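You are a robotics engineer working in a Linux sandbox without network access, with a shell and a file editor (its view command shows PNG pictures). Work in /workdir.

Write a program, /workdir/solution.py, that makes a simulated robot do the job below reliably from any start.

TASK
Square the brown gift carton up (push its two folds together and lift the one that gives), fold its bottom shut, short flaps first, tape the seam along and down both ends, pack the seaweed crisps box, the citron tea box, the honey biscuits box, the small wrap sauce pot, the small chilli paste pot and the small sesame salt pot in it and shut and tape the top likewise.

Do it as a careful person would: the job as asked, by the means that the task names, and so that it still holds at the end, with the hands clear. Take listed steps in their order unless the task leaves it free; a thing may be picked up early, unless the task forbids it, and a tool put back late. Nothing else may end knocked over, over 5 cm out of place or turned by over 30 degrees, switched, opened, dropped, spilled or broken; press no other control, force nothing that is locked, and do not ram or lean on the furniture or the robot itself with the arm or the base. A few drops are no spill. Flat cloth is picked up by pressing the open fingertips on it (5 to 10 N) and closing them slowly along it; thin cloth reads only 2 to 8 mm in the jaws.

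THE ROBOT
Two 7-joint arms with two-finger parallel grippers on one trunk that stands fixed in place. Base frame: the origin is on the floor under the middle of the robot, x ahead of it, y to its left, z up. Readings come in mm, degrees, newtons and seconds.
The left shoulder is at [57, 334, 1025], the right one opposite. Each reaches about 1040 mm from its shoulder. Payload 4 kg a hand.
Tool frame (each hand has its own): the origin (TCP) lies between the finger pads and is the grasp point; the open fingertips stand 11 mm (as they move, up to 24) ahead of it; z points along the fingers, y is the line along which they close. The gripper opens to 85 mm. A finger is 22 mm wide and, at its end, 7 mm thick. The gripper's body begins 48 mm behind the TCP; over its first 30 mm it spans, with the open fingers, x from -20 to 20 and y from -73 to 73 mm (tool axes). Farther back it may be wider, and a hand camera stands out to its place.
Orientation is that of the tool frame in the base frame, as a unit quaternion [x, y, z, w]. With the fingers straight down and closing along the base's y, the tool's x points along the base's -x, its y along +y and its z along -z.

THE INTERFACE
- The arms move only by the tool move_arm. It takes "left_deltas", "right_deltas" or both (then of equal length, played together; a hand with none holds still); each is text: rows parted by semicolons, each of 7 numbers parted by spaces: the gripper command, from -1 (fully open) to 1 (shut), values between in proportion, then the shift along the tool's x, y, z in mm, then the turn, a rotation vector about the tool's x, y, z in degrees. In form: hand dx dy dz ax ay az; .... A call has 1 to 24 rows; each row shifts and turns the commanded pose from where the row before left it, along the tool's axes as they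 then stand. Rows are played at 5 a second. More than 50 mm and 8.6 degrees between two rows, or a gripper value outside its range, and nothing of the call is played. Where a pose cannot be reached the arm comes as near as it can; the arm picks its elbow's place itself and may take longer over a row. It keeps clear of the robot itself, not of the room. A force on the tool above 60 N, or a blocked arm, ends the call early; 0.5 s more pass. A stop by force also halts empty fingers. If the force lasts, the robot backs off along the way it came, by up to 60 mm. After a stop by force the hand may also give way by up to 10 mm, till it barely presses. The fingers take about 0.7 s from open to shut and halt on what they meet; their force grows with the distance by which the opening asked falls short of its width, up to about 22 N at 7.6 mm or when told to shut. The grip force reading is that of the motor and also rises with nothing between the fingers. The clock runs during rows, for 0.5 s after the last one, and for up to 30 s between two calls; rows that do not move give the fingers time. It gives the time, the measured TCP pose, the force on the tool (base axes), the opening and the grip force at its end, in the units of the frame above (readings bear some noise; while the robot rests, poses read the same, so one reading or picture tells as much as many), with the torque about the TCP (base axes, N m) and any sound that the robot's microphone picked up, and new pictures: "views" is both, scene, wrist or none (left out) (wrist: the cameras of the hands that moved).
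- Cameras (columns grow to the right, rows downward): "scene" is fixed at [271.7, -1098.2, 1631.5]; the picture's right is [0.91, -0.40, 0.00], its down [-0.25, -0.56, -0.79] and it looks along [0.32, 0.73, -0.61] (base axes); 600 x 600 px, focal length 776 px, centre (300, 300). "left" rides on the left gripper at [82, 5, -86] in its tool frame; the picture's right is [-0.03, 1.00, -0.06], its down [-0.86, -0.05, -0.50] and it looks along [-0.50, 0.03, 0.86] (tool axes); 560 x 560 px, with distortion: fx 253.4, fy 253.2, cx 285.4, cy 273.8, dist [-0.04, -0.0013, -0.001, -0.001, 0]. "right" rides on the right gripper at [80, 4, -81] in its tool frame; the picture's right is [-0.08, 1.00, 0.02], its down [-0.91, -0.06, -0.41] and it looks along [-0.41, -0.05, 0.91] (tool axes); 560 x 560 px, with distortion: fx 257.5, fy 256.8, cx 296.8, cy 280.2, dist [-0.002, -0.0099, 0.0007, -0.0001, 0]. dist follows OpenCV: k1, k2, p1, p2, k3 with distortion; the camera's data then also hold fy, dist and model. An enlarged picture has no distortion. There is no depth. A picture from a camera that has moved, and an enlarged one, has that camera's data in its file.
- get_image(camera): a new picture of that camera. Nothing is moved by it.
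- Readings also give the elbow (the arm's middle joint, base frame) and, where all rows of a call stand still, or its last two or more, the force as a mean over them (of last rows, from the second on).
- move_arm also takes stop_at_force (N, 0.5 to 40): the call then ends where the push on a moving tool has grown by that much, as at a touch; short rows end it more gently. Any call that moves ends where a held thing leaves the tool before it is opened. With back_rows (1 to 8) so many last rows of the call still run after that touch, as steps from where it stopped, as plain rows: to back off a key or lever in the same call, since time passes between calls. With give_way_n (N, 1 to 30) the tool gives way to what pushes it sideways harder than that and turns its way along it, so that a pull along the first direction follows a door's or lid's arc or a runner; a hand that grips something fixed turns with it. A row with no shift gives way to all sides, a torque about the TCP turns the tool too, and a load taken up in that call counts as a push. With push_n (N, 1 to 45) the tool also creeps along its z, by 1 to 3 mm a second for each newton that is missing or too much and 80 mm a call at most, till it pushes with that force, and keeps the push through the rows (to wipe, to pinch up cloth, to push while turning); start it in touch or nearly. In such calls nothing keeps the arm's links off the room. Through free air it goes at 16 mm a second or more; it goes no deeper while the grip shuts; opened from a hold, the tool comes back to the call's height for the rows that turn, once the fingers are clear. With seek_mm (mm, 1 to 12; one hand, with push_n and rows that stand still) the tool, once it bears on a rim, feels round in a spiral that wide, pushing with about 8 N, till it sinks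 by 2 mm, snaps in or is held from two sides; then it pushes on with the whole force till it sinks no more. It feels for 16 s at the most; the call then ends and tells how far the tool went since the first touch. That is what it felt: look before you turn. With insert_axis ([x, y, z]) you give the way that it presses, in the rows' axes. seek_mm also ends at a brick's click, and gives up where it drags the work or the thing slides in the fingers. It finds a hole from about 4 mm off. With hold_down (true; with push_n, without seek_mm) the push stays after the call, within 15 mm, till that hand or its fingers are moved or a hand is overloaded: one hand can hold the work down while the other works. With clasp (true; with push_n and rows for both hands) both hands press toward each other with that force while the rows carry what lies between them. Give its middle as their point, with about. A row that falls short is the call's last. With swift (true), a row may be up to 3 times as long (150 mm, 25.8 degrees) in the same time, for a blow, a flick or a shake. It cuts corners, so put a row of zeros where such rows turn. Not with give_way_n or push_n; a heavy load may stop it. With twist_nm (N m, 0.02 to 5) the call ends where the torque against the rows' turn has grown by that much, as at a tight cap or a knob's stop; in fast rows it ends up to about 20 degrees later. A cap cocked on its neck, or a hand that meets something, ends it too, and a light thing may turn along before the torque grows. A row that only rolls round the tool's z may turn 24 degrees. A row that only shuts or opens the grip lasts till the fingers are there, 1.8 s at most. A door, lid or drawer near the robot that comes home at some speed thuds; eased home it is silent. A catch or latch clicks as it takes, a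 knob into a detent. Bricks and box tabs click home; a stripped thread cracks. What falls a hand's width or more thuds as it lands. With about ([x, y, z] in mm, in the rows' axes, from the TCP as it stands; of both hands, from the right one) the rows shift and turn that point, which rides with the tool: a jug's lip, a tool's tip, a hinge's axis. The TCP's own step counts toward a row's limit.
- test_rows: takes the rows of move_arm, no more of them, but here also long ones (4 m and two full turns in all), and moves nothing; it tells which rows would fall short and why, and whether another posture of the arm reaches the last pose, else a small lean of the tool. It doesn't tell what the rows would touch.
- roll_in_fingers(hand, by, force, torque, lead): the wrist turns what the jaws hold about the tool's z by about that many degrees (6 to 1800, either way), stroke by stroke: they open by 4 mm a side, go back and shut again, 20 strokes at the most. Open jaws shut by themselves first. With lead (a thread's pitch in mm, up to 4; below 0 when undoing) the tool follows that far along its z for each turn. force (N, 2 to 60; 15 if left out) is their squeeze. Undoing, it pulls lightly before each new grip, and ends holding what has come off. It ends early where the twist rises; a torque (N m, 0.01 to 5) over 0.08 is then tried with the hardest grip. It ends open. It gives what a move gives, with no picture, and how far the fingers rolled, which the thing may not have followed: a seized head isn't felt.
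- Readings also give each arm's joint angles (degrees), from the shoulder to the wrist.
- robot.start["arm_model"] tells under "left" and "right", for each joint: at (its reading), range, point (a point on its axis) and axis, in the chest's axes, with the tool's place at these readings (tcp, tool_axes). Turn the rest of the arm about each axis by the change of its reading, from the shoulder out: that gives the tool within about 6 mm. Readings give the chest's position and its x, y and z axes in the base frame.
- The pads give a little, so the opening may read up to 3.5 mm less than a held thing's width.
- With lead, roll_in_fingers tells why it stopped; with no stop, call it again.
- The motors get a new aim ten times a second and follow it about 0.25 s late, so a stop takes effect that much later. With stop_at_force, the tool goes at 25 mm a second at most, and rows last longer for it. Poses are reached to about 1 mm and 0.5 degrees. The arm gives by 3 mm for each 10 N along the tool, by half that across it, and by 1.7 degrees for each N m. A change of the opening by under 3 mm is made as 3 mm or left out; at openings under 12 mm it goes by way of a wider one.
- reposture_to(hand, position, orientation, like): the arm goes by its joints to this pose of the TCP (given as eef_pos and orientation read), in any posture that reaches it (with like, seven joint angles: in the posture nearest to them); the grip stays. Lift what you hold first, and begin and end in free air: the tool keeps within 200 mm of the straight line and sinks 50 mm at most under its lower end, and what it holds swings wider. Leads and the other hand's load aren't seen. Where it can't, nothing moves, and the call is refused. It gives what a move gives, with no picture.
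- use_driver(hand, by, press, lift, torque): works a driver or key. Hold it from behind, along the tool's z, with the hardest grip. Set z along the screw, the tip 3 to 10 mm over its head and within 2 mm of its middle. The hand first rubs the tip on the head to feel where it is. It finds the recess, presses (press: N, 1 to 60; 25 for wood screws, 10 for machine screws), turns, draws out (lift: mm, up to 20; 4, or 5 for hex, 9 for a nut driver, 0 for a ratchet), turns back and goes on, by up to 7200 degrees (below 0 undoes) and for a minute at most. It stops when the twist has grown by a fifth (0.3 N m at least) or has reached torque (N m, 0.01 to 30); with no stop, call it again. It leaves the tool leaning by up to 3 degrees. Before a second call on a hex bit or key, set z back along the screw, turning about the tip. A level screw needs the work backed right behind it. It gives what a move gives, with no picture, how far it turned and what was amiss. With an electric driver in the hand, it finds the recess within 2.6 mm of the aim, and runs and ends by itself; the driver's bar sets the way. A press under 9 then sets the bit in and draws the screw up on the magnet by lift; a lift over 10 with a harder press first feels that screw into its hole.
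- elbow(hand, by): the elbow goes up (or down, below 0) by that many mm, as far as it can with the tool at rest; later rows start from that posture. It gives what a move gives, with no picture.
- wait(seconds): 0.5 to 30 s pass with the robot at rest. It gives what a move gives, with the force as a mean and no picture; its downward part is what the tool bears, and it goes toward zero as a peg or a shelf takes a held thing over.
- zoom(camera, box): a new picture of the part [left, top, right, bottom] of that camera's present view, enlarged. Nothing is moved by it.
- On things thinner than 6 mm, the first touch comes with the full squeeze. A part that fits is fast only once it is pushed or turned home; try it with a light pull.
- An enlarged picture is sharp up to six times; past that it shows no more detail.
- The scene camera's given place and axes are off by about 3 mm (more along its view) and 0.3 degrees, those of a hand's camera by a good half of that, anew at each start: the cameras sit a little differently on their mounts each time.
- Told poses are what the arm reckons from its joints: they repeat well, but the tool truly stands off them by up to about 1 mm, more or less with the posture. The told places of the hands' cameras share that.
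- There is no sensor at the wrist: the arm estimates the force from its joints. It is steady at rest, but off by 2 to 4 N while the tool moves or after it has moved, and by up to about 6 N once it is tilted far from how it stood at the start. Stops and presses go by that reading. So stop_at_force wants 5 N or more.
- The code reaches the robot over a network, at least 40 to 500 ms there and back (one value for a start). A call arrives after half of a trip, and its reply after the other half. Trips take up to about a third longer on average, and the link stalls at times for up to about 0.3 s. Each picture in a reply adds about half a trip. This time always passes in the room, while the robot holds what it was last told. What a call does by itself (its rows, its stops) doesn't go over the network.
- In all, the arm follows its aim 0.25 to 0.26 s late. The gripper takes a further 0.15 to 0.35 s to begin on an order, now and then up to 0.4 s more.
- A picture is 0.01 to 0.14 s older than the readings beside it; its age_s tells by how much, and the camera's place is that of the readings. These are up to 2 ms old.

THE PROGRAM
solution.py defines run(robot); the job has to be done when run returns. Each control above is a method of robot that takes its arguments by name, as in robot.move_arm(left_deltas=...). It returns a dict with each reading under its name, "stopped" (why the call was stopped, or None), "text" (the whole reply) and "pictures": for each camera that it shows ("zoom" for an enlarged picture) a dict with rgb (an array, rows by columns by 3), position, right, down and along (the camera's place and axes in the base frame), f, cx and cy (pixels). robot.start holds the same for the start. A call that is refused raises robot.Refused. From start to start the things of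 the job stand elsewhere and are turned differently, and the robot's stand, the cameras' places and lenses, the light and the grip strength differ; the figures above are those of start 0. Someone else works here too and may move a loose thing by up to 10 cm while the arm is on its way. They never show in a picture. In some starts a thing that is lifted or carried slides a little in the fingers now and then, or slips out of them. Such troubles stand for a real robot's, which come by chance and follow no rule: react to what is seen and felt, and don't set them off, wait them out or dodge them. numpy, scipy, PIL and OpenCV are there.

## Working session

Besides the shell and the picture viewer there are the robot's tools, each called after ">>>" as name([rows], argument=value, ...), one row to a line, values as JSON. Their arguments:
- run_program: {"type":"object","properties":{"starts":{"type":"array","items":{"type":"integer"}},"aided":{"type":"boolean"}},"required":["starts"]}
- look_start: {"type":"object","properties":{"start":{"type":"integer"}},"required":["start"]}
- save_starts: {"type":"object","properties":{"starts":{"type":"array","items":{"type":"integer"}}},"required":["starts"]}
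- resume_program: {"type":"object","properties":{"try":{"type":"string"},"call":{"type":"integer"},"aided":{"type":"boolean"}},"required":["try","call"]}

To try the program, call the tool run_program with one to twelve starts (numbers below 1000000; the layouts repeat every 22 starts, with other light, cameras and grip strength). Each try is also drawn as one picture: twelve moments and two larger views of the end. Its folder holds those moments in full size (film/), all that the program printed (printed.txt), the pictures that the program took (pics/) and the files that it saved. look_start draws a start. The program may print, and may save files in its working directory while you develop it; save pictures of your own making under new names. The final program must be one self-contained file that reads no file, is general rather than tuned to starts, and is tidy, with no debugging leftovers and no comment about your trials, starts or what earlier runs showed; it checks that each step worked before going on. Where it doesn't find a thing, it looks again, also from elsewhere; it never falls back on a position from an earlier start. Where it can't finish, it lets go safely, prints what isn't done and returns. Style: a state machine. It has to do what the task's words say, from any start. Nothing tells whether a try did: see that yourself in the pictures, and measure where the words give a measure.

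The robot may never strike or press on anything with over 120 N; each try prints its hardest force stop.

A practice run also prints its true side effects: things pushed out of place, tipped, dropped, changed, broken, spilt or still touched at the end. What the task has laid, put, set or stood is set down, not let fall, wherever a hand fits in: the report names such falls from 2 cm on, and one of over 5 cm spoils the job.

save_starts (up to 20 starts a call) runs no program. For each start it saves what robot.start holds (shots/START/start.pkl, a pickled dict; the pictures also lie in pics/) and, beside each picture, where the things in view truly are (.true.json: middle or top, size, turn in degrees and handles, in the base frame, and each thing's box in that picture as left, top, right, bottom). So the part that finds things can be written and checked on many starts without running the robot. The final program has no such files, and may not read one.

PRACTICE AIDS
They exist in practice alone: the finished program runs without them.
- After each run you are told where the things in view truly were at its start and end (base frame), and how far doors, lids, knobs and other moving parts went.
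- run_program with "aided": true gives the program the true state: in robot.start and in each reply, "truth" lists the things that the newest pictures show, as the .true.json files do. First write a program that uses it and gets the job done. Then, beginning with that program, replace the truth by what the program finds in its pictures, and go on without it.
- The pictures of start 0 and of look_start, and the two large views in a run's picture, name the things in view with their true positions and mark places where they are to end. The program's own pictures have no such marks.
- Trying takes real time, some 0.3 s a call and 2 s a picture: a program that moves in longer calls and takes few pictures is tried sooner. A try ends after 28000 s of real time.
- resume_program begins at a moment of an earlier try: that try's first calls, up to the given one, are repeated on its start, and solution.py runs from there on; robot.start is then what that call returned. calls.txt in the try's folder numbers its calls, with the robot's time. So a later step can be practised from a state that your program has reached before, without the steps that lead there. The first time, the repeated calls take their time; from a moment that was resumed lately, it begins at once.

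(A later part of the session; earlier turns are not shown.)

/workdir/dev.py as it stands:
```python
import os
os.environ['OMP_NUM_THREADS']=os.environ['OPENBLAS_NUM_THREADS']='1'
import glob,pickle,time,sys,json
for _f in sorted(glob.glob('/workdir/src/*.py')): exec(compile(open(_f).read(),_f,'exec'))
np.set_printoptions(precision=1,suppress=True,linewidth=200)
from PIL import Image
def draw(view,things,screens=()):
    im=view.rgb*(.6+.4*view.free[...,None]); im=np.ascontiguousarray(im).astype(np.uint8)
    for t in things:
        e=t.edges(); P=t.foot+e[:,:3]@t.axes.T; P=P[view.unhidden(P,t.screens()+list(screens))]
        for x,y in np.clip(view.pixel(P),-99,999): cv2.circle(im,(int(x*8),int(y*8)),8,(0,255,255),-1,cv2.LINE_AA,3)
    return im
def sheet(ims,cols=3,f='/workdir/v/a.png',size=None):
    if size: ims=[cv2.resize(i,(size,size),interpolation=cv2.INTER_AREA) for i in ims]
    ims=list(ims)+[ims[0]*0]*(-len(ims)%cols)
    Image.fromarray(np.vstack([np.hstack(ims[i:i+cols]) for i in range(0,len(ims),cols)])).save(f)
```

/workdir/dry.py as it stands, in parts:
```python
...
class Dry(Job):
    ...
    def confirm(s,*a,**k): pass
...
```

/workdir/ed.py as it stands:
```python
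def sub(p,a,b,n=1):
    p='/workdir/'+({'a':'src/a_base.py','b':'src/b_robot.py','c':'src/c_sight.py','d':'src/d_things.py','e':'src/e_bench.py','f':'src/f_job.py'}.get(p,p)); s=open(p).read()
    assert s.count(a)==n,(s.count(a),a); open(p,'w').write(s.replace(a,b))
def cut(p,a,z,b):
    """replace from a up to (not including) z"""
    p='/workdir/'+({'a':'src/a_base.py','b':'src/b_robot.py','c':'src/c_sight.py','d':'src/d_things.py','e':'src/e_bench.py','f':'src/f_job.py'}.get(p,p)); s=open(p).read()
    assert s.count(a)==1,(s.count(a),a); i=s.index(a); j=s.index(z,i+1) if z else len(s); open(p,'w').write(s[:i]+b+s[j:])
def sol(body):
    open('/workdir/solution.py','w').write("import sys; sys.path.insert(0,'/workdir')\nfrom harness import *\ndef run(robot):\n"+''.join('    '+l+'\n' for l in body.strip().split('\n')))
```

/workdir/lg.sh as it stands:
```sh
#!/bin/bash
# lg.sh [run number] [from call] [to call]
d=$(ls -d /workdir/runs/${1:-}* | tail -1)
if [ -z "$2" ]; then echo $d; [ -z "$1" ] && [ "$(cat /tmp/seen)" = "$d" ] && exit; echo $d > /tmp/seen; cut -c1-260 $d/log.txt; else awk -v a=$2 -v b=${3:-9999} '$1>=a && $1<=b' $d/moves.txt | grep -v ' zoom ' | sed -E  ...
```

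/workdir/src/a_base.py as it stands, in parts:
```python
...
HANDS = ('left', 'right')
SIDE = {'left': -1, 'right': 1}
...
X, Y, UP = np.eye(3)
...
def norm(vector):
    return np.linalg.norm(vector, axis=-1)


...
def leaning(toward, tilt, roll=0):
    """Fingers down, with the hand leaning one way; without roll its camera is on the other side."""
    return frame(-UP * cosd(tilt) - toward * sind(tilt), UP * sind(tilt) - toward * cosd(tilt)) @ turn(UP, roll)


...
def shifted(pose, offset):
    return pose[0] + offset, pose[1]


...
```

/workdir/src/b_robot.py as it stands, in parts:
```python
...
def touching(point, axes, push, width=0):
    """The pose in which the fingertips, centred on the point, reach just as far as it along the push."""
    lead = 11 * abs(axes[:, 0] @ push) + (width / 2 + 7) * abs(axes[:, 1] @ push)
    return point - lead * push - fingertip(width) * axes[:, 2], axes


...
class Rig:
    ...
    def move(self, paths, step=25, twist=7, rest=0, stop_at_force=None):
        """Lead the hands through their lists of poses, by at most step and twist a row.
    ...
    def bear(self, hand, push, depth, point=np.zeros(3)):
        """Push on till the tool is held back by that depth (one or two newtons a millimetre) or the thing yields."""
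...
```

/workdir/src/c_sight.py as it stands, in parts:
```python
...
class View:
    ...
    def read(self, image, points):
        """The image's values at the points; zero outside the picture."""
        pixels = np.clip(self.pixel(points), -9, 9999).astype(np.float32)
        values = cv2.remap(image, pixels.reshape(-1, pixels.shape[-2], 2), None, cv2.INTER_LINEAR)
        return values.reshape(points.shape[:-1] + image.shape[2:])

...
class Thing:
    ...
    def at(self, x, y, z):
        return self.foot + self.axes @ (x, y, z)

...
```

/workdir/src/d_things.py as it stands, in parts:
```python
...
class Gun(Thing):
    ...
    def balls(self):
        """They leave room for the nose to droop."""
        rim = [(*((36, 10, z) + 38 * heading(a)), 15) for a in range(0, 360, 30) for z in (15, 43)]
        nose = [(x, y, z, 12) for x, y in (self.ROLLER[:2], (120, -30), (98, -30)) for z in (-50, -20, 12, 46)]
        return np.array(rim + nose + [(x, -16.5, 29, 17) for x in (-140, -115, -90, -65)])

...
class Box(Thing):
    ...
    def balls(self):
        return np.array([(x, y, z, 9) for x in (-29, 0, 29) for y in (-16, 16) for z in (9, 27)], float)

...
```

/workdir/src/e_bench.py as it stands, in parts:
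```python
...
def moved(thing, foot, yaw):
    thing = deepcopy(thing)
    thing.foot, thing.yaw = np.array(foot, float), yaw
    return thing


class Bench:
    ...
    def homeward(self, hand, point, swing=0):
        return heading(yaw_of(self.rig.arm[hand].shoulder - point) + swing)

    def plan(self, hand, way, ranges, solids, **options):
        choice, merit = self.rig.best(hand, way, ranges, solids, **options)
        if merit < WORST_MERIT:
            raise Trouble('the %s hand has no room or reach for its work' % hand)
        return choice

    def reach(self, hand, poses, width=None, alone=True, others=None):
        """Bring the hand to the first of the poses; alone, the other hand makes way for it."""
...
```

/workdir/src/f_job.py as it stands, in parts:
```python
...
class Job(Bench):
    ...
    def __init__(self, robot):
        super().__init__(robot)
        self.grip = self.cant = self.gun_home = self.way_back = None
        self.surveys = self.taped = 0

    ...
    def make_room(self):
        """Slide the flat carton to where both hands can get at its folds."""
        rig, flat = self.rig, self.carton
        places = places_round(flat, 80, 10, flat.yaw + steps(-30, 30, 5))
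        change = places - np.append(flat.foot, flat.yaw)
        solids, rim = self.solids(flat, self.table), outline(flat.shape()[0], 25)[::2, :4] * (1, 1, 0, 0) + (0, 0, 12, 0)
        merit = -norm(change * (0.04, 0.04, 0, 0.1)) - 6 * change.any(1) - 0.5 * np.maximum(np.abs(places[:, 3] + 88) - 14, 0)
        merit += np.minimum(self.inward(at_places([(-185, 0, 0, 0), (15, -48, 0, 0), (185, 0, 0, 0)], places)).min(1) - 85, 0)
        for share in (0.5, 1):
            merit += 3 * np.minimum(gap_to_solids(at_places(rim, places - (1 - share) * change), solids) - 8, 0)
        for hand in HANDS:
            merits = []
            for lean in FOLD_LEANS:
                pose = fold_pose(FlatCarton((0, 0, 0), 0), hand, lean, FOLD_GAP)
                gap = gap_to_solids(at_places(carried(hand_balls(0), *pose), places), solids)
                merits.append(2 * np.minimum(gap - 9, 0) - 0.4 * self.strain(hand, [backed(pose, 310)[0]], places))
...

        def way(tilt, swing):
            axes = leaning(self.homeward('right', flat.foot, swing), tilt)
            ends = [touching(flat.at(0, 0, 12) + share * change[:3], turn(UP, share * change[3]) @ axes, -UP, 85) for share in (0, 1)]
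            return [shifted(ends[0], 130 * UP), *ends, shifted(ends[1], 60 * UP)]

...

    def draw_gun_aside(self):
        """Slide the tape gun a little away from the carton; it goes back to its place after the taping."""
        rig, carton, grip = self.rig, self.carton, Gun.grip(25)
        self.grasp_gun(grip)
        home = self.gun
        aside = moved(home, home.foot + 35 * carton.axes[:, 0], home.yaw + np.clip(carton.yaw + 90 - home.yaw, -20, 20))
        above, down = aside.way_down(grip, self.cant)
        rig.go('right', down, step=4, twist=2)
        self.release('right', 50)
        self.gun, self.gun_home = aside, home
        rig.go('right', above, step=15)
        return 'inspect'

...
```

View /workdir/runs/054_start60/o_022_locate.jpg

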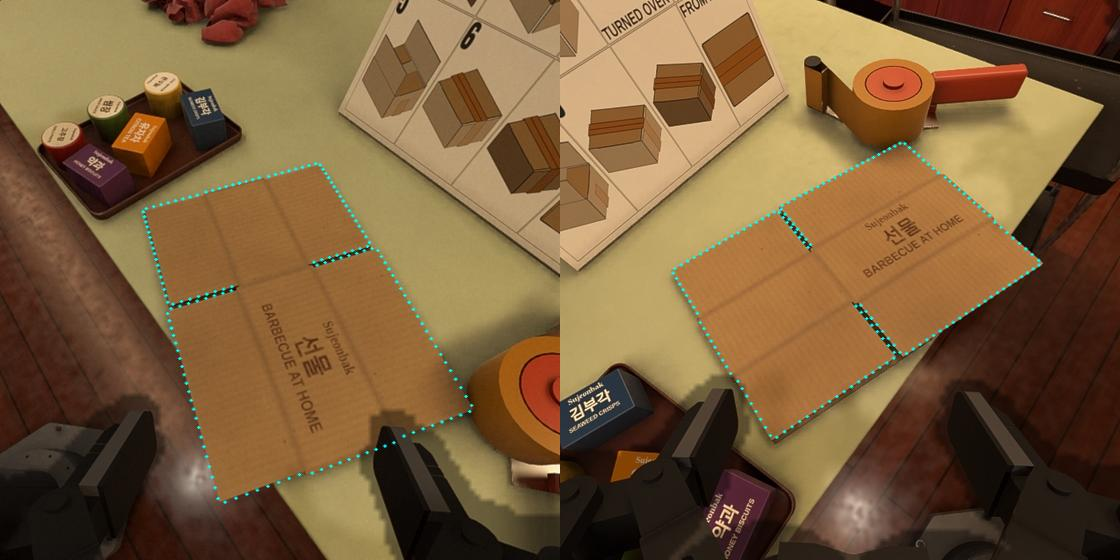

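```bash
cd /workdir && python3 - <<'E'
from ed import *
cut('f',"""        def way(tilt, swing):
            axes = leaning(self.homeward('right', flat.foot, swing), tilt)""","""    def draw_gun_aside""","""        def slid(share):
            return moved(flat, flat.foot + share * change[:3], flat.yaw + share * change[3])

        def way(hand, tilt, swing):
            axes = leaning(self.homeward(hand, flat.foot, SIDE[hand] * swing), tilt)
            poses = [touching(slid(share).at(140 * SIDE[hand], 0, 16), axes, -UP) for share in (0, 0.5, 1)]
            return [shifted(poses[0], 110 * UP), *poses, shifted(poses[-1], 60 * UP)]

        choices, others = {}, None
        for hand in HANDS[::-1]:
            choices[hand] = self.plan(hand, way, ((hand,), (20, 35, 45), (30, 0, 60)), solids, others=others)
            self.reach(hand, way(*choices[hand]), 0, alone=hand == 'right')
            others = rig.balls(hand)
        self.confirm(flat, *HANDS)
        paths = {hand: way(*choices[hand]) for hand in HANDS}
        self.guesses = [slid(1)]
        self.slides += 1
        rig.move({hand: paths[hand][1:2] for hand in HANDS})
        for hand in HANDS:
            rig.bear(hand, -UP, 4)
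            paths[hand] = [shifted(pose, rig.aim[hand][0] - paths[hand][1][0]) for pose in paths[hand]]
        rig.move({hand: paths[hand][2:-1] for hand in HANDS}, step=6, rest=2)
        rig.move({hand: paths[hand][-1:] for hand in HANDS}, step=10)
        return 'inspect'

""")
sub('f',"""        merit = -norm(change * (0.04, 0.04, 0, 0.1)) - 6 * change.any(1) - 0.5 * np.maximum(np.abs(places[:, 3] + 88) - 14, 0)
""","""        merit = -norm(change * (0.04, 0.04, 0, 0.1)) - 6 * 2 ** self.slides * change.any(1)
        merit -= 0.5 * np.maximum(np.abs(places[:, 3] + 88) - 14, 0)
""")
sub('f',"self.surveys = self.taped = 0","self.surveys = self.slides = self.taped = 0")
E
W=170 ./lg.sh 054_start37 282 292; grep -E "^ +2[6-9][0-9] |^FAILED|^ +30[0-9]" runs/054_start37/log.txt | cut -c1-200; (timeout 570 ./py dry.py 2>&1 | tail -30)
```

```text
282 move set_down:582 l p[587.9 45.7 762.7] lag[0.6 -0.1 0.1] F[0.3 -0.4 0.4] w61.3/0.1 
283 move set_down:583 l p[587.5 46.2 844.8] lag[0.2 0.4 0.2] F[-0.3 0.5 -1.2] w61.3/0.1 
284 repo pick_up:568 l p[437.6 524.4 1083.7] lag F[0.6 0.2 0.2] w61.3/0.1 
285 move pick_up:568 r p[441.7 -525.4 1084.6] lag[0.2 -0.2 -0.1] F[-0.4 1.8 0.2] w67.2/0.1 
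286 repo pick_up:568 r p[560.3 36.2 1185.1] lag F[-0.1 1.3 1.8] w67.2/0.1 
287 repo pick_up:568 r p[587.8 46.2 844.4] lag F[-1.2 0.6 -0.6] w67.2/0.1 
289 move pick_up:570 r p[592.1 48.8 782.6] lag[3.8 2.7 18.] F[-0.4 0.4 -0.7] w67.2/0.2 stopped in row 17 (right hand): the force on the tool changed by as much as was ask
290 move recover:618 r p[593.4 48.3 912.9] lag[1.3 -0.5 0.3] F[-0.4 -0.7 0.] w67.2/0.1 
291 move inspect:62 r p[593.2 48.7 912.9] lag[1.1 -0.1 0.3] F[-0.4 -0.7 0.] w85.0/0.0 
292 repo inspect:62 r p[664.6 85. 1064.2] lag F[-0.5 2.4 0.7] w85.0/0.0 
   263 confirm carton [660.7 -119.8 733.6] -79.9 s=0.40 c=92 err [-1.8 0.2 -2.4] fb=90.2 lw=87.6 rw=87.6
   269 packed True pot [662.4 -119.5 737.1] 31.9 s=0.56 err [-0.6 -1.5 -0.9] 34
   272 confirm pot [779.2 125.6 737.6] -56.2 s=0.79 err [0.2 2.6 -1.4] -21
   288 confirm pot [588.8 46.2 733.6] -19.4 s=0.58 err [0.8 1.2 -1.4] -45
FAILED 289 Trouble('the right hand met something on its way') pack:552 pick_up:570 creep:207
   297 locate carton [663.8 -118.4 733.6] -80.1 s=0.36 c=92 err [1.3 1.6 -2.4] lb=89.9 lw=87.6 rw=87.6
   299 packed False pot [648.6 -71.8 740.6] 8.2 s=0.08 err [-14.4 46.2 2.6] 10
   306 confirm pot [615.2 34. 733.6] 70.0 s=0.58 err [1.2 1. -1.4] 44
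0 b22/0|b22/0|tape: armgap 15[0, 77, 450]
1 b27/0|b27/0|tape: armgap 15[0, 77, 450]
2 b17/0|b22/0|tape: armgap 15[0, 77, 450]
3 b27/0|b27/0|tape: l.steadyNone=-inf elbow armgap 15[0, 77, 450]
4 b22/0|b22/0|tape: armgap 15[0, 77, 450]
5 b22/0|b17/0|tape: armgap 15[0, 77, 450]
6 b27/0|b22/0|tape: armgap 15[0, 77, 450]
7 b27/-10|b22/-10
8 b22/0|b22/0|tape: armgap 15[0, 77, 450]
9 b22/0|b22/0|tape: armgap 15[0, 77, 450]
10 b22/0|b22/0|tape: armgap 15[0, 77, 450]
11 b17/0|roll_over: r.way(0,(48,1),5)=-32 r.way(16,(55,-1),5)=-22|b22/0|tape: armgap 15[0, 77, 450]
12 b22/0|b22/0|tape: armgap 15[0, 77, 450]
13 b22/0|b17/0|tape: armgap 15[0, 77, 450]
14 b22/0|b22/0|tape: armgap 15[0, 77, 450]
15 b27/0|roll_over: r.way(0,(55,-1),5)=-68 r.way(16,(55,-1),5)=-21|b22/0|tape: armgap 15[0, 77, 450]
16 b27/0|b22/0|tape: armgap 15[0, 77, 450]
17 b27/0|tape: l.steady(-15,-35,45,-20,0)=-20 l.steady(-15,-35,45,-20,0)=-20|roll_over: r.way(0,(55,-1),5)=-21|b22/0|tape: armgap 15[0, 77, 450]
18 b22/0|b22/0|tape: armgap 15[0, 77, 450]
19 b22/0|b22/0|tape: armgap 15[0, 77, 450]
20 b22/0|b22/0|tape: armgap 15[0, 77, 450]
21 b27/0|b22/0|tape: armgap 15[0, 77, 450]
```

```bash
cd /workdir && cat > build.py <<'E'
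import glob,re
s='\n'.join(open(f).read().rstrip('\n')+'\n\n' for f in sorted(glob.glob('/workdir/src/*.py')))
s=re.sub(r' *Gun\.note = .*\n','',s).rstrip('\n')+'\n'
compile(s,'solution.py','exec'); open('/workdir/solution.py','w').write(s); print(len(s.split('\n')),'lines')
E
cat solution.py
```

```text
import sys; sys.path.insert(0,'/workdir')
from harness import *
def run(robot):
    steps_of(robot,troubles=8)
```

>>> run_program(starts=[25,33,39,43,45,60,32,41], aided=true)

```text
start 25: the program ran to its end; ended at 480 s after 197 calls; force stops 0; side effects: none; picture: runs/056_start25/film.png
truly, at the start (base frame, mm): brown gift carton middle [630.0, -364.0, 735.0], turned -102.0 degrees; seaweed crisps box middle [736.0, -89.0, 755.0], turned -132.0 degrees; brown gift carton inside top [591.0, -356.0, 817.0], turned -102.0 degrees; citron tea box middle [691.0, -151.0, 755.0], turned 145.0 degrees; honey biscuits box middle [761.0, -7.0, 755.0], turned -25.0 degrees; small wrap sauce pot middle [692.0, 34.0, 755.0], turned -154.0 degrees; small chilli paste pot middle [629.0, -97.0, 755.0], turned 115.0 degrees; small sesame salt pot middle [650.0, -27.0, 755.0], turned 130.0 degrees; brown gift carton back bottom flap middle [513.0, -503.0, 744.0], turned to 0.0 degrees (shut 90.0, open 0.0); brown gift carton front bottom flap middle [546.0, -346.0, 735.0], turned to 0.0 degrees (shut 90.0, open 0.0); brown gift carton left bottom flap middle [555.0, -323.0, 742.0], turned to 0.0 degrees (shut 90.0, open 0.0); brown gift carton back wall middle [598.0, -521.0, 744.0], turned to 178.0 degrees (shut 90.0, open 0.0); brown gift carton left wall middle [635.0, -340.0, 742.0], turned to 2.0 degrees (shut 90.0, open 0.0); brown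 gift carton back top flap middle [682.0, -538.0, 744.0], turned to 0.0 degrees (shut 90.0, open 0.0); brown gift carton left top flap middle [716.0, -356.0, 742.0], turned to 0.0 degrees (shut 90.0, open 0.0); brown gift carton front top flap middle [715.0, -382.0, 735.0], turned to 0.0 degrees (shut 90.0, open 0.0)
truly, at the end (base frame, mm): brown gift carton middle [510.0, -341.0, 860.0], turned -93.0 degrees; seaweed crisps box middle [736.0, -89.0, 755.0], turned -132.0 degrees; citron tea box middle [691.0, -151.0, 755.0], turned 145.0 degrees; honey biscuits box middle [761.0, -7.0, 755.0], turned -25.0 degrees; small wrap sauce pot middle [692.0, 34.0, 755.0], turned -154.0 degrees; small chilli paste pot middle [629.0, -97.0, 755.0], turned 115.0 degrees; small sesame salt pot middle [650.0, -27.0, 755.0], turned 130.0 degrees; brown gift carton left bottom flap middle [594.0, -281.0, 902.0], turned to 88.6 degrees (shut 90.0, open 0.0); brown gift carton front bottom flap middle [540.0, -342.0, 933.0], turned to 46.3 degrees (shut 90.0, open 0.0); brown gift carton left wall middle [597.0, -240.0, 860.0], turned to 88.0 degrees (shut 90.0, open 0.0); brown gift carton right wall middle [587.0, -454.0, 860.0], turned to 88.0 degrees (shut 90.0, open 0.0); brown gift carton right bottom flap middle [590.0, -413.0, 902.0], turned to 88.7 degrees (shut 90.0, open 0.0); brown gift carton back bottom flap middle [641.0, -352.0, 930.0], turned to 52.5 degrees (shut 90.0, open 0.0); brown gift carton back wall middle [674.0, -354.0, 860.0], turned to 92.0 degrees (shut 90.0, open 0.0); brown gift carton right top flap middle [587.0, -454.0, 777.0], turned to 0.0 degrees (shut 90.0, open 0.0); brown gift carton left top flap middle [597.0, -240.0, 777.0], turned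 to -0.0 degrees (shut 90.0, open 0.0)
truly, parts that move: brown gift carton back bottom flap turns from 90 (shut) to 0 (open) degrees: 0 at the start, 0 to 90.1 on the way, 52.5 at the end; brown gift carton front bottom flap turns from 90 (shut) to 0 (open) degrees: 0 at the start, -0.4 to 84.4 on the way, 46.3 at the end; brown gift carton left bottom flap turns from 90 (shut) to 0 (open) degrees: 0 at the start, 0 to 91.9 on the way, 88.6 at the end; brown gift carton back wall turns from 90 (shut) to 0 (open) degrees: 178 at the start, 45 to 178 on the way, 92 at the end; brown gift carton left wall turns from 90 (shut) to 0 (open) degrees: 2 at the start, 2 to 90.4 on the way, 88 at the end; brown gift carton back top flap turns from 90 (shut) to 0 (open) degrees: 0 at the start, 0 to 2.8 on the way, 2 at the end; brown gift carton left top flap turns from 90 (shut) to 0 (open) degrees: 0 at the start, 0 to 0 on the way, -0 at the end; brown gift carton front top flap turns from 90 (shut) to 0 (open) degrees: 0 at the start, 0 to 0.7 on the way, 0.7 at the end

start 33: the program ran to its end; ended at 1450 s after 545 calls; force stops 0; side effects: none; picture: runs/056_start33/film.png
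truly, at the start (base frame, mm): brown gift carton middle [685.0, -283.0, 745.0], turned -112.0 degrees; seaweed crisps box middle [799.0, 54.0, 765.0], turned 89.0 degrees; brown gift carton inside top [649.0, -269.0, 827.0], turned -112.0 degrees; citron tea box middle [715.0, 46.0, 765.0], turned -54.0 degrees; honey biscuits box middle [622.0, 28.0, 765.0], turned 100.0 degrees; small wrap sauce pot middle [713.0, -57.0, 765.0], turned -65.0 degrees; small chilli paste pot middle [641.0, -47.0, 765.0], turned 47.0 degrees; small sesame salt pot middle [797.0, -29.0, 765.0], turned -39.0 degrees; brown gift carton back bottom flap middle [546.0, -400.0, 755.0], turned to 0.0 degrees (shut 90.0, open 0.0); brown gift carton front bottom flap middle [605.0, -251.0, 745.0], turned to 0.0 degrees (shut 90.0, open 0.0); brown gift carton left bottom flap middle [618.0, -230.0, 752.0], turned to 0.0 degrees (shut 90.0, open 0.0); brown gift carton back wall middle [626.0, -432.0, 755.0], turned to 178.0 degrees (shut 90.0, open 0.0); brown gift carton left wall middle [695.0, -260.0, 752.0], turned to 2.0 degrees (shut 90.0, open 0.0); goods tray middle [718.0, 3.0, 749.0], turned -85.0 degrees; brown gift carton back top flap middle [706.0, -464.0, 755.0], turned to 0.0 degrees (shut 90.0, open 0.0); brown gift carton left top flap middle [771.0, -291.0, 752.0], turned to 0.0 degrees (shut 90.0, open 0.0)
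truly, at the end (base frame, mm): brown gift carton middle [745.0, -311.0, 791.0], turned -90.0 degrees; seaweed crisps box middle [666.0, -362.0, 805.0], turned 0.0 degrees; brown gift carton inside top [664.0, -310.0, 751.0], turned -90.0 degrees; citron tea box middle [666.0, -259.0, 805.0], turned 0.0 degrees; honey biscuits box middle [668.0, -309.0, 803.0], turned 180.0 degrees; small wrap sauce pot middle [667.0, -308.0, 767.0], turned -146.0 degrees; small chilli paste pot middle [664.0, -255.0, 769.0], turned -4.0 degrees; small sesame salt pot middle [667.0, -369.0, 769.0], turned 137.0 degrees; brown gift carton right top flap middle [663.0, -376.0, 833.0], turned to 89.7 degrees (shut 90.0, open 0.0); brown gift carton back top flap middle [622.0, -310.0, 837.0], turned to 89.3 degrees (shut 90.0, open 0.0); brown gift carton right wall middle [663.0, -417.0, 791.0], turned to 89.8 degrees (shut 90.0, open 0.0); brown gift carton back wall middle [582.0, -310.0, 791.0], turned to 90.2 degrees (shut 90.0, open 0.0); red tape gun middle [653.0, -646.0, 772.0], turned -28.0 degrees; brown gift carton front top flap middle [705.0, -310.0, 837.0], turned to 89.2 degrees (shut 90.0, open 0.0); brown gift carton left top flap middle [664.0, -244.0, 833.0], turned to 89.7 degrees (shut 90.0, open 0.0)
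truly, parts that move: brown gift carton back bottom flap turns from 90 (shut) to 0 (open) degrees: 0 at the start, 0 to 90.1 on the way, 90 at the end; brown gift carton front bottom flap turns from 90 (shut) to 0 (open) degrees: 0 at the start, -0.6 to 90.1 on the way, 90 at the end; brown gift carton left bottom flap turns from 90 (shut) to 0 (open) degrees: 0 at the start, 0 to 91.7 on the way, 89.7 at the end; brown gift carton back wall turns from 90 (shut) to 0 (open) degrees: 178 at the start, 45 to 178 on the way, 90.2 at the end; brown gift carton left wall turns from 90 (shut) to 0 (open) degrees: 2 at the start, 2 to 90.7 on the way, 89.8 at the end; brown gift carton back top flap turns from 90 (shut) to 0 (open) degrees: 0 at the start, -1.4 to 89.3 on the way, 89.3 at the end; brown gift carton left top flap turns from 90 (shut) to 0 (open) degrees: 0 at the start, 0 to 92.8 on the way, 89.7 at the end; brown gift carton front top flap turns from 90 (shut) to 0 (open) degrees: 0 at the start, -0.5 to 90.3 on the way, 89.2 at the end

start 39: the program ran to its end; ended at 434 s after 187 calls; force stops 0; side effects: none; picture: runs/056_start39/film.png
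truly, at the start (base frame, mm): brown gift carton middle [656.0, -323.0, 744.0], turned -98.0 degrees; seaweed crisps box middle [758.0, 35.0, 765.0], turned 90.0 degrees; brown gift carton inside top [617.0, -317.0, 826.0], turned -98.0 degrees; citron tea box middle [763.0, -40.0, 765.0], turned 7.0 degrees; honey biscuits box middle [771.0, -100.0, 765.0], turned 7.0 degrees; small wrap sauce pot middle [698.0, -133.0, 765.0], turned 27.0 degrees; small chilli paste pot middle [666.0, -54.0, 765.0], turned 65.0 degrees; small sesame salt pot middle [662.0, 26.0, 765.0], turned 43.0 degrees; goods tray middle [724.0, -39.0, 749.0], turned -171.0 degrees; brown gift carton left bottom flap middle [578.0, -286.0, 751.0], turned to 0.0 degrees (shut 90.0, open 0.0); brown gift carton front bottom flap middle [570.0, -310.0, 744.0], turned to 0.0 degrees (shut 90.0, open 0.0); brown gift carton back bottom flap middle [548.0, -469.0, 754.0], turned to 0.0 degrees (shut 90.0, open 0.0); brown gift carton left wall middle [659.0, -298.0, 751.0], turned to 2.0 degrees (shut 90.0, open 0.0); brown gift carton right bottom flap middle [548.0, -494.0, 747.0], turned to -0.0 degrees (shut 90.0, open 0.0); brown gift carton back wall middle [633.0, -481.0, 754.0], turned to 178.0 degrees (shut 90.0, open 0.0); brown gift carton right wall middle [630.0, -506.0, 747.0], turned to 2.0 degrees (shut 90.0, open 0.0)
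truly, at the end (base frame, mm): brown gift carton middle [665.0, -359.0, 869.0], turned -78.0 degrees; seaweed crisps box middle [758.0, 35.0, 765.0], turned 90.0 degrees; brown gift carton inside top [745.0, -341.0, 909.0], turned -78.0 degrees; citron tea box middle [763.0, -40.0, 765.0], turned 7.0 degrees; honey biscuits box middle [771.0, -100.0, 765.0], turned 7.0 degrees; small wrap sauce pot middle [698.0, -133.0, 765.0], turned 27.0 degrees; small chilli paste pot middle [666.0, -54.0, 765.0], turned 65.0 degrees; small sesame salt pot middle [662.0, 26.0, 765.0], turned 43.0 degrees; brown gift carton front bottom flap middle [694.0, -352.0, 942.0], turned to 47.0 degrees (shut 90.0, open 0.0); brown gift carton left bottom flap middle [731.0, -277.0, 913.0], turned to 87.0 degrees (shut 90.0, open 0.0); brown gift carton left wall middle [723.0, -237.0, 869.0], turned to 89.8 degrees (shut 90.0, open 0.0); brown gift carton back bottom flap middle [795.0, -331.0, 941.0], turned to 50.4 degrees (shut 90.0, open 0.0); brown gift carton right bottom flap middle [759.0, -406.0, 913.0], turned to 87.3 degrees (shut 90.0, open 0.0); brown gift carton left top flap middle [723.0, -237.0, 787.0], turned to -0.0 degrees (shut 90.0, open 0.0); brown gift carton right wall middle [768.0, -446.0, 869.0], turned to 89.8 degrees (shut 90.0, open 0.0); brown gift carton front top flap middle [665.0, -359.0, 783.0], turned to -0.1 degrees (shut 90.0, open 0.0)
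truly, parts that move: brown gift carton left bottom flap turns from 90 (shut) to 0 (open) degrees: 0 at the start, 0 to 91.7 on the way, 87 at the end; brown gift carton front bottom flap turns from 90 (shut) to 0 (open) degrees: 0 at the start, -0.1 to 85.3 on the way, 47 at the end; brown gift carton back bottom flap turns from 90 (shut) to 0 (open) degrees: 0 at the start, 0 to 90 on the way, 50.4 at the end; brown gift carton left wall turns from 90 (shut) to 0 (open) degrees: 2 at the start, 2 to 91.4 on the way, 89.8 at the end; brown gift carton right bottom flap turns from 90 (shut) to 0 (open) degrees: -0 at the start, -0 to 91.5 on the way, 87.3 at the end; brown gift carton back wall turns from 90 (shut) to 0 (open) degrees: 178 at the start, 45 to 178 on the way, 90.2 at the end; brown gift carton right wall turns from 90 (shut) to 0 (open) degrees: 2 at the start, 2 to 135 on the way, 89.8 at the end; brown gift carton back top flap turns from 90 (shut) to 0 (open) degrees: 0 at the start, 0 to 3 on the way, 0.9 at the end

start 43: the program ran to its end; ended at 986 s after 426 calls; force stops 0; side effects: none; picture: runs/056_start43/film.png
truly, at the start (base frame, mm): brown gift carton middle [655.0, -278.0, 751.0], turned -70.0 degrees; seaweed crisps box middle [630.0, 51.0, 771.0], turned -85.0 degrees; brown gift carton inside top [618.0, -291.0, 833.0], turned -70.0 degrees; citron tea box middle [786.0, -12.0, 771.0], turned 61.0 degrees; honey biscuits box middle [711.0, 24.0, 771.0], turned 7.0 degrees; small wrap sauce pot middle [612.0, -28.0, 771.0], turned -38.0 degrees; small chilli paste pot middle [740.0, -89.0, 771.0], turned -52.0 degrees; small sesame salt pot middle [676.0, -49.0, 771.0], turned 14.0 degrees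; brown gift carton left bottom flap middle [569.0, -283.0, 758.0], turned to 0.0 degrees (shut 90.0, open 0.0); brown gift carton front bottom flap middle [574.0, -308.0, 751.0], turned to 0.0 degrees (shut 90.0, open 0.0); brown gift carton left wall middle [646.0, -254.0, 758.0], turned to 2.0 degrees (shut 90.0, open 0.0); goods tray middle [698.0, -17.0, 755.0], turned -108.0 degrees; brown gift carton back bottom flap middle [629.0, -458.0, 761.0], turned to 0.0 degrees (shut 90.0, open 0.0); brown gift carton left top flap middle [724.0, -226.0, 758.0], turned to 0.0 degrees (shut 90.0, open 0.0); brown gift carton back wall middle [710.0, -428.0, 761.0], turned to 178.0 degrees (shut 90.0, open 0.0); brown gift carton front top flap middle [736.0, -248.0, 751.0], turned to 0.0 degrees (shut 90.0, open 0.0)
truly, at the end (base frame, mm): brown gift carton middle [708.0, -299.0, 797.0], turned -90.0 degrees; seaweed crisps box middle [630.0, 51.0, 771.0], turned -84.0 degrees; brown gift carton inside top [626.0, -298.0, 757.0], turned -90.0 degrees; citron tea box middle [626.0, -300.0, 807.0], turned 0.0 degrees; honey biscuits box middle [598.0, -121.0, 774.0], turned -68.0 degrees; small wrap sauce pot middle [626.0, -356.0, 775.0], turned 177.0 degrees; small chilli paste pot middle [628.0, -299.0, 771.0], turned -164.0 degrees; small sesame salt pot middle [626.0, -240.0, 775.0], turned -9.0 degrees; brown gift carton left top flap middle [627.0, -192.0, 879.0], turned to 0.0 degrees (shut 90.0, open 0.0); brown gift carton left wall middle [627.0, -192.0, 797.0], turned to 89.5 degrees (shut 90.0, open 0.0); brown gift carton left bottom flap middle [627.0, -233.0, 755.0], turned to 89.8 degrees (shut 90.0, open 0.0); goods tray middle [698.0, -17.0, 755.0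], turned -108.0 degrees; brown gift carton back top flap middle [545.0, -299.0, 883.0], turned to 0.9 degrees (shut 90.0, open 0.0); brown gift carton back wall middle [544.0, -299.0, 797.0], turned to 90.5 degrees (shut 90.0, open 0.0); brown gift carton back bottom flap middle [585.0, -299.0, 751.0], turned to 90.1 degrees (shut 90.0, open 0.0); brown gift carton front top flap middle [708.0, -299.0, 883.0], turned to 0.4 degrees (shut 90.0, open 0.0)
truly, parts that move: brown gift carton left bottom flap turns from 90 (shut) to 0 (open) degrees: 0 at the start, 0 to 91 on the way, 89.8 at the end; brown gift carton front bottom flap turns from 90 (shut) to 0 (open) degrees: 0 at the start, -0.1 to 90.2 on the way, 90.1 at the end; brown gift carton left wall turns from 90 (shut) to 0 (open) degrees: 2 at the start, 2 to 91.3 on the way, 89.5 at the end; brown gift carton back bottom flap turns from 90 (shut) to 0 (open) degrees: 0 at the start, -3.1 to 90.3 on the way, 90.1 at the end; brown gift carton left top flap turns from 90 (shut) to 0 (open) degrees: 0 at the start, 0 to 0 on the way, 0 at the end; brown gift carton back wall turns from 90 (shut) to 0 (open) degrees: 178 at the start, 45 to 178 on the way, 90.5 at the end; brown gift carton front top flap turns from 90 (shut) to 0 (open) degrees: 0 at the start, 0 to 1.5 on the way, 0.4 at the end; brown gift carton back top flap turns from 90 (shut) to 0 (open) degrees: 0 at the start, 0 to 2.6 on the way, 0.9 at the end

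start 45: the program ran to its end; ended at 1306 s after 565 calls; force stops 0; side effects: none; picture: runs/056_start45/film.png
truly, at the start (base frame, mm): brown gift carton middle [568.0, -277.0, 736.0], turned -86.0 degrees; seaweed crisps box middle [611.0, -18.0, 756.0], turned 73.0 degrees; brown gift carton inside top [528.0, -280.0, 818.0], turned -86.0 degrees; citron tea box middle [684.0, -15.0, 756.0], turned -86.0 degrees; honey biscuits box middle [761.0, -20.0, 756.0], turned 72.0 degrees; small wrap sauce pot middle [761.0, -110.0, 756.0], turned 91.0 degrees; small chilli paste pot middle [693.0, -95.0, 756.0], turned -102.0 degrees; small sesame salt pot middle [612.0, -99.0, 756.0], turned 130.0 degrees; brown gift carton back wall middle [578.0, -437.0, 745.0], turned to 178.0 degrees (shut 90.0, open 0.0); brown gift carton back bottom flap middle [492.0, -443.0, 745.0], turned to 0.0 degrees (shut 90.0, open 0.0); brown gift carton back top flap middle [665.0, -431.0, 745.0], turned to 0.0 degrees (shut 90.0, open 0.0); red tape gun middle [607.0, -634.0, 763.0], turned -37.0 degrees; brown gift carton front bottom flap middle [482.0, -283.0, 736.0], turned to 0.0 degrees (shut 90.0, open 0.0); brown gift carton left wall middle [566.0, -252.0, 743.0], turned to 2.0 degrees (shut 90.0, open 0.0); brown gift carton left bottom flap middle [484.0, -258.0, 743.0], turned to 0.0 degrees (shut 90.0, open 0.0); brown gift carton front top flap middle [654.0, -272.0, 736.0], turned to 0.0 degrees (shut 90.0, open 0.0)
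truly, at the end (base frame, mm): brown gift carton middle [665.0, -352.0, 782.0], turned -91.0 degrees; seaweed crisps box middle [581.0, -301.0, 795.0], turned 0.0 degrees; brown gift carton inside top [584.0, -351.0, 742.0], turned -91.0 degrees; citron tea box middle [582.0, -410.0, 795.0], turned 180.0 degrees; honey biscuits box middle [582.0, -353.0, 792.0], turned 0.0 degrees; small wrap sauce pot middle [586.0, -354.0, 756.0], turned -46.0 degrees; small chilli paste pot middle [582.0, -414.0, 759.0], turned 91.0 degrees; small sesame salt pot middle [583.0, -296.0, 759.0], turned -177.0 degrees; brown gift carton right top flap middle [582.0, -420.0, 823.0], turned to 89.9 degrees (shut 90.0, open 0.0); brown gift carton back top flap middle [542.0, -357.0, 827.0], turned to 90.1 degrees (shut 90.0, open 0.0); brown gift carton right wall middle [583.0, -461.0, 782.0], turned to 88.0 degrees (shut 90.0, open 0.0); brown gift carton back wall middle [502.0, -356.0, 782.0], turned to 92.0 degrees (shut 90.0, open 0.0); brown gift carton front top flap middle [625.0, -352.0, 827.0], turned to 90.2 degrees (shut 90.0, open 0.0); brown gift carton left top flap middle [585.0, -288.0, 823.0], turned to 89.9 degrees (shut 90.0, open 0.0); red tape gun middle [606.0, -634.0, 763.0], turned -38.0 degrees; brown gift carton back bottom flap middle [542.0, -357.0, 736.0], turned to 90.0 degrees (shut 90.0, open 0.0)
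truly, parts that move: brown gift carton back wall turns from 90 (shut) to 0 (open) degrees: 178 at the start, 45 to 178 on the way, 92 at the end; brown gift carton back bottom flap turns from 90 (shut) to 0 (open) degrees: 0 at the start, -2.8 to 90.3 on the way, 90 at the end; brown gift carton back top flap turns from 90 (shut) to 0 (open) degrees: 0 at the start, 0 to 90.3 on the way, 90.1 at the end; brown gift carton front bottom flap turns from 90 (shut) to 0 (open) degrees: 0 at the start, -0.1 to 90.3 on the way, 90 at the end; brown gift carton left wall turns from 90 (shut) to 0 (open) degrees: 2 at the start, 2 to 91 on the way, 88 at the end; brown gift carton left bottom flap turns from 90 (shut) to 0 (open) degrees: 0 at the start, 0 to 91.7 on the way, 89.7 at the end; brown gift carton front top flap turns from 90 (shut) to 0 (open) degrees: 0 at the start, -0.2 to 90.3 on the way, 90.2 at the end; brown gift carton left top flap turns from 90 (shut) to 0 (open) degrees: 0 at the start, 0 to 92.3 on the way, 89.9 at the end
The tape does not cover the seam and both ends; taping again.

start 60: the program ran to its end; ended at 1252 s after 535 calls; force stops 0; side effects: none; picture: runs/056_start60/film.png
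truly, at the start (base frame, mm): brown gift carton middle [653.0, -242.0, 745.0], turned -118.0 degrees; seaweed crisps box middle [761.0, -25.0, 765.0], turned -118.0 degrees; brown gift carton inside top [618.0, -223.0, 826.0], turned -118.0 degrees; citron tea box middle [669.0, -2.0, 765.0], turned -154.0 degrees; honey biscuits box middle [592.0, -8.0, 765.0], turned -85.0 degrees; small wrap sauce pot middle [671.0, 75.0, 765.0], turned -144.0 degrees; small chilli paste pot middle [595.0, 72.0, 765.0], turned -139.0 degrees; small sesame salt pot middle [759.0, 58.0, 765.0], turned 12.0 degrees; brown gift carton back bottom flap middle [501.0, -342.0, 754.0], turned to 0.0 degrees (shut 90.0, open 0.0); brown gift carton front bottom flap middle [576.0, -201.0, 745.0], turned to 0.0 degrees (shut 90.0, open 0.0); brown gift carton left bottom flap middle [592.0, -181.0, 751.0], turned to 0.0 degrees (shut 90.0, open 0.0); brown gift carton right bottom flap middle [493.0, -366.0, 747.0], turned to -0.0 degrees (shut 90.0, open 0.0); brown gift carton back wall middle [578.0, -383.0, 754.0], turned to 178.0 degrees (shut 90.0, open 0.0); brown gift carton left wall middle [664.0, -219.0, 751.0], turned to 2.0 degrees (shut 90.0, open 0.0); brown gift carton back top flap middle [654.0, -423.0, 754.0], turned to 0.0 degrees (shut 90.0, open 0.0); brown gift carton left top flap middle [737.0, -258.0, 751.0], turned to 0.0 degrees (shut 90.0, open 0.0)
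truly, at the end (base frame, mm): brown gift carton middle [717.0, -288.0, 790.0], turned -91.0 degrees; seaweed crisps box middle [635.0, -289.0, 800.0], turned -1.0 degrees; brown gift carton inside top [635.0, -287.0, 751.0], turned -91.0 degrees; citron tea box middle [635.0, -338.0, 804.0], turned -1.0 degrees; honey biscuits box middle [635.0, -241.0, 804.0], turned -1.0 degrees; small wrap sauce pot middle [634.0, -346.0, 768.0], turned 83.0 degrees; small chilli paste pot middle [636.0, -230.0, 768.0], turned 155.0 degrees; small sesame salt pot middle [636.0, -287.0, 764.0], turned -115.0 degrees; brown gift carton right top flap middle [634.0, -353.0, 832.0], turned to 90.0 degrees (shut 90.0, open 0.0); brown gift carton right wall middle [633.0, -394.0, 790.0], turned to 90.0 degrees (shut 90.0, open 0.0); brown gift carton back top flap middle [594.0, -286.0, 836.0], turned to 90.3 degrees (shut 90.0, open 0.0); brown gift carton back wall middle [553.0, -286.0, 790.0], turned to 90.0 degrees (shut 90.0, open 0.0); red tape gun middle [680.0, -587.0, 772.0], turned 26.0 degrees; brown gift carton front top flap middle [676.0, -288.0, 836.0], turned to 90.3 degrees (shut 90.0, open 0.0); brown gift carton right bottom flap middle [634.0, -353.0, 748.0], turned to 89.7 degrees (shut 90.0, open 0.0); brown gift carton left top flap middle [636.0, -221.0, 832.0], turned to 90.0 degrees (shut 90.0, open 0.0)
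truly, parts that move: brown gift carton back bottom flap turns from 90 (shut) to 0 (open) degrees: 0 at the start, 0 to 90.3 on the way, 90 at the end; brown gift carton front bottom flap turns from 90 (shut) to 0 (open) degrees: 0 at the start, -0.6 to 90.3 on the way, 90 at the end; brown gift carton left bottom flap turns from 90 (shut) to 0 (open) degrees: 0 at the start, 0 to 91.7 on the way, 89.7 at the end; brown gift carton right bottom flap turns from 90 (shut) to 0 (open) degrees: -0 at the start, -0 to 91.4 on the way, 89.7 at the end; brown gift carton back wall turns from 90 (shut) to 0 (open) degrees: 178 at the start, 45 to 178 on the way, 90 at the end; brown gift carton left wall turns from 90 (shut) to 0 (open) degrees: 2 at the start, 2 to 90.5 on the way, 90 at the end; brown gift carton back top flap turns from 90 (shut) to 0 (open) degrees: 0 at the start, -0.2 to 90.3 on the way, 90.3 at the end; brown gift carton left top flap turns from 90 (shut) to 0 (open) degrees: 0 at the start, 0 to 92.7 on the way, 90 at the end

start 32: the program ran to its end; ended at 1206 s after 503 calls; force stops 0; side effects: none; picture: runs/056_start32/film.png
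truly, at the start (base frame, mm): brown gift carton middle [675.0, -108.0, 734.0], turned -112.0 degrees; seaweed crisps box middle [807.0, 122.0, 754.0], turned 82.0 degrees; brown gift carton inside top [639.0, -94.0, 815.0], turned -112.0 degrees; citron tea box middle [652.0, 158.0, 754.0], turned 76.0 degrees; honey biscuits box middle [730.0, 124.0, 754.0], turned 165.0 degrees; small wrap sauce pot middle [632.0, 75.0, 754.0], turned -100.0 degrees; small chilli paste pot middle [791.0, 31.0, 754.0], turned 107.0 degrees; small sesame salt pot middle [704.0, 48.0, 754.0], turned -167.0 degrees; brown gift carton back bottom flap middle [536.0, -225.0, 743.0], turned to 0.0 degrees (shut 90.0, open 0.0); brown gift carton right bottom flap middle [530.0, -249.0, 737.0], turned to -0.0 degrees (shut 90.0, open 0.0); brown gift carton back wall middle [616.0, -257.0, 743.0], turned to 178.0 degrees (shut 90.0, open 0.0); brown gift carton right wall middle [606.0, -280.0, 737.0], turned to 2.0 degrees (shut 90.0, open 0.0); brown gift carton front bottom flap middle [595.0, -76.0, 734.0], turned to 0.0 degrees (shut 90.0, open 0.0); brown gift carton left bottom flap middle [608.0, -54.0, 740.0], turned to 0.0 degrees (shut 90.0, open 0.0); goods tray middle [713.0, 104.0, 738.0], turned -107.0 degrees; brown gift carton back top flap middle [696.0, -289.0, 743.0], turned to 0.0 degrees (shut 90.0, open 0.0)
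truly, at the end (base frame, mm): brown gift carton middle [727.0, -201.0, 779.0], turned -92.0 degrees; seaweed crisps box middle [645.0, -202.0, 791.0], turned 179.0 degrees; brown gift carton inside top [645.0, -198.0, 740.0], turned -92.0 degrees; citron tea box middle [644.0, -255.0, 793.0], turned -2.0 degrees; honey biscuits box middle [646.0, -148.0, 793.0], turned 178.0 degrees; small wrap sauce pot middle [644.0, -257.0, 757.0], turned 116.0 degrees; small sesame salt pot middle [648.0, -141.0, 757.0], turned -118.0 degrees; red tape gun middle [658.0, -485.0, 761.0], turned 2.0 degrees; brown gift carton right top flap middle [642.0, -267.0, 821.0], turned to 90.0 degrees (shut 90.0, open 0.0); brown gift carton right wall middle [641.0, -308.0, 779.0], turned to 88.0 degrees (shut 90.0, open 0.0); brown gift carton back top flap middle [604.0, -202.0, 825.0], turned to 90.3 degrees (shut 90.0, open 0.0)
truly, parts that move: brown gift carton back bottom flap turns from 90 (shut) to 0 (open) degrees: 0 at the start, 0 to 90.3 on the way, 90 at the end; brown gift carton right bottom flap turns from 90 (shut) to 0 (open) degrees: -0 at the start, -0 to 91.4 on the way, 89.7 at the end; brown gift carton back wall turns from 90 (shut) to 0 (open) degrees: 178 at the start, 45 to 178 on the way, 92 at the end; brown gift carton right wall turns from 90 (shut) to 0 (open) degrees: 2 at the start, 2 to 135 on the way, 88 at the end; brown gift carton front bottom flap turns from 90 (shut) to 0 (open) degrees: 0 at the start, 0 to 90.3 on the way, 90 at the end; brown gift carton left bottom flap turns from 90 (shut) to 0 (open) degrees: 0 at the start, 0 to 91.8 on the way, 89.7 at the end; brown gift carton back top flap turns from 90 (shut) to 0 (open) degrees: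 0 at the start, 0 to 90.3 on the way, 90.3 at the end; brown gift carton right top flap turns from 90 (shut) to 0 (open) degrees: -0 at the start, -0 to 92.3 on the way, 90 at the end

start 41: the program ran to its end; ended at 468 s after 195 calls; force stops 0; side effects: gift gun on the floor; picture: runs/056_start41/film.png
truly, at the start (base frame, mm): brown gift carton middle [670.0, -205.0, 732.0], turned -111.0 degrees; seaweed crisps box middle [623.0, 172.0, 752.0], turned 11.0 degrees; brown gift carton inside top [633.0, -190.0, 814.0], turned -111.0 degrees; citron tea box middle [643.0, 3.0, 752.0], turned -6.0 degrees; honey biscuits box middle [629.0, 98.0, 752.0], turned 166.0 degrees; small wrap sauce pot middle [702.0, 169.0, 752.0], turned -91.0 degrees; small chilli paste pot middle [706.0, 86.0, 752.0], turned -53.0 degrees; small sesame salt pot middle [735.0, 21.0, 752.0], turned 173.0 degrees; brown gift carton back bottom flap middle [532.0, -323.0, 742.0], turned to 0.0 degrees (shut 90.0, open 0.0); brown gift carton right bottom flap middle [527.0, -348.0, 735.0], turned to -0.0 degrees (shut 90.0, open 0.0); brown gift carton front bottom flap middle [590.0, -174.0, 732.0], turned to 0.0 degrees (shut 90.0, open 0.0); brown gift carton left bottom flap middle [602.0, -152.0, 739.0], turned to 0.0 degrees (shut 90.0, open 0.0); brown gift carton back wall middle [613.0, -354.0, 742.0], turned to 178.0 degrees (shut 90.0, open 0.0); goods tray middle [664.0, 96.0, 736.0], turned 7.0 degrees; brown gift carton left wall middle [679.0, -181.0, 739.0], turned to 2.0 degrees (shut 90.0, open 0.0); brown gift carton back top flap middle [693.0, -385.0, 742.0], turned to 0.0 degrees (shut 90.0, open 0.0)
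truly, at the end (base frame, mm): brown gift carton middle [566.0, -231.0, 857.0], turned -93.0 degrees; seaweed crisps box middle [623.0, 172.0, 752.0], turned 11.0 degrees; brown gift carton inside top [647.0, -235.0, 897.0], turned -93.0 degrees; citron tea box middle [643.0, 3.0, 752.0], turned -6.0 degrees; honey biscuits box middle [629.0, 98.0, 752.0], turned 166.0 degrees; small wrap sauce pot middle [702.0, 169.0, 752.0], turned -91.0 degrees; small chilli paste pot middle [706.0, 86.0, 752.0], turned -53.0 degrees; small sesame salt pot middle [735.0, 21.0, 752.0], turned 173.0 degrees; brown gift carton right wall middle [641.0, -344.0, 857.0], turned to 88.4 degrees (shut 90.0, open 0.0); brown gift carton right bottom flap middle [645.0, -304.0, 900.0], turned to 88.5 degrees (shut 90.0, open 0.0); brown gift carton left bottom flap middle [650.0, -171.0, 900.0], turned to 88.5 degrees (shut 90.0, open 0.0); brown gift carton front bottom flap middle [598.0, -233.0, 928.0], turned to 52.2 degrees (shut 90.0, open 0.0); brown gift carton back bottom flap middle [697.0, -242.0, 928.0], turned to 52.3 degrees (shut 90.0, open 0.0); brown gift carton left wall middle [653.0, -131.0, 857.0], turned to 88.4 degrees (shut 90.0, open 0.0); brown gift carton right top flap middle [641.0, -344.0, 775.0], turned to 0.0 degrees (shut 90.0, open 0.0); brown gift carton back wall middle [729.0, -244.0, 857.0], turned to 91.6 degrees (shut 90.0, open 0.0)
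truly, parts that move: brown gift carton back bottom flap turns from 90 (shut) to 0 (open) degrees: 0 at the start, 0 to 90 on the way, 52.3 at the end; brown gift carton right bottom flap turns from 90 (shut) to 0 (open) degrees: -0 at the start, -0 to 91.4 on the way, 88.5 at the end; brown gift carton front bottom flap turns from 90 (shut) to 0 (open) degrees: 0 at the start, -0.3 to 90 on the way, 52.2 at the end; brown gift carton left bottom flap turns from 90 (shut) to 0 (open) degrees: 0 at the start, 0 to 91.6 on the way, 88.5 at the end; brown gift carton back wall turns from 90 (shut) to 0 (open) degrees: 178 at the start, 45 to 178 on the way, 91.6 at the end; brown gift carton left wall turns from 90 (shut) to 0 (open) degrees: 2 at the start, 2 to 91 on the way, 88.4 at the end; brown gift carton back top flap turns from 90 (shut) to 0 (open) degrees: 0 at the start, 0 to 2.6 on the way, 1.8 at the end; brown gift carton right wall turns from 90 (shut) to 0 (open) degrees: 2 at the start, 2 to 135 on the way, 88.4 at the end
```

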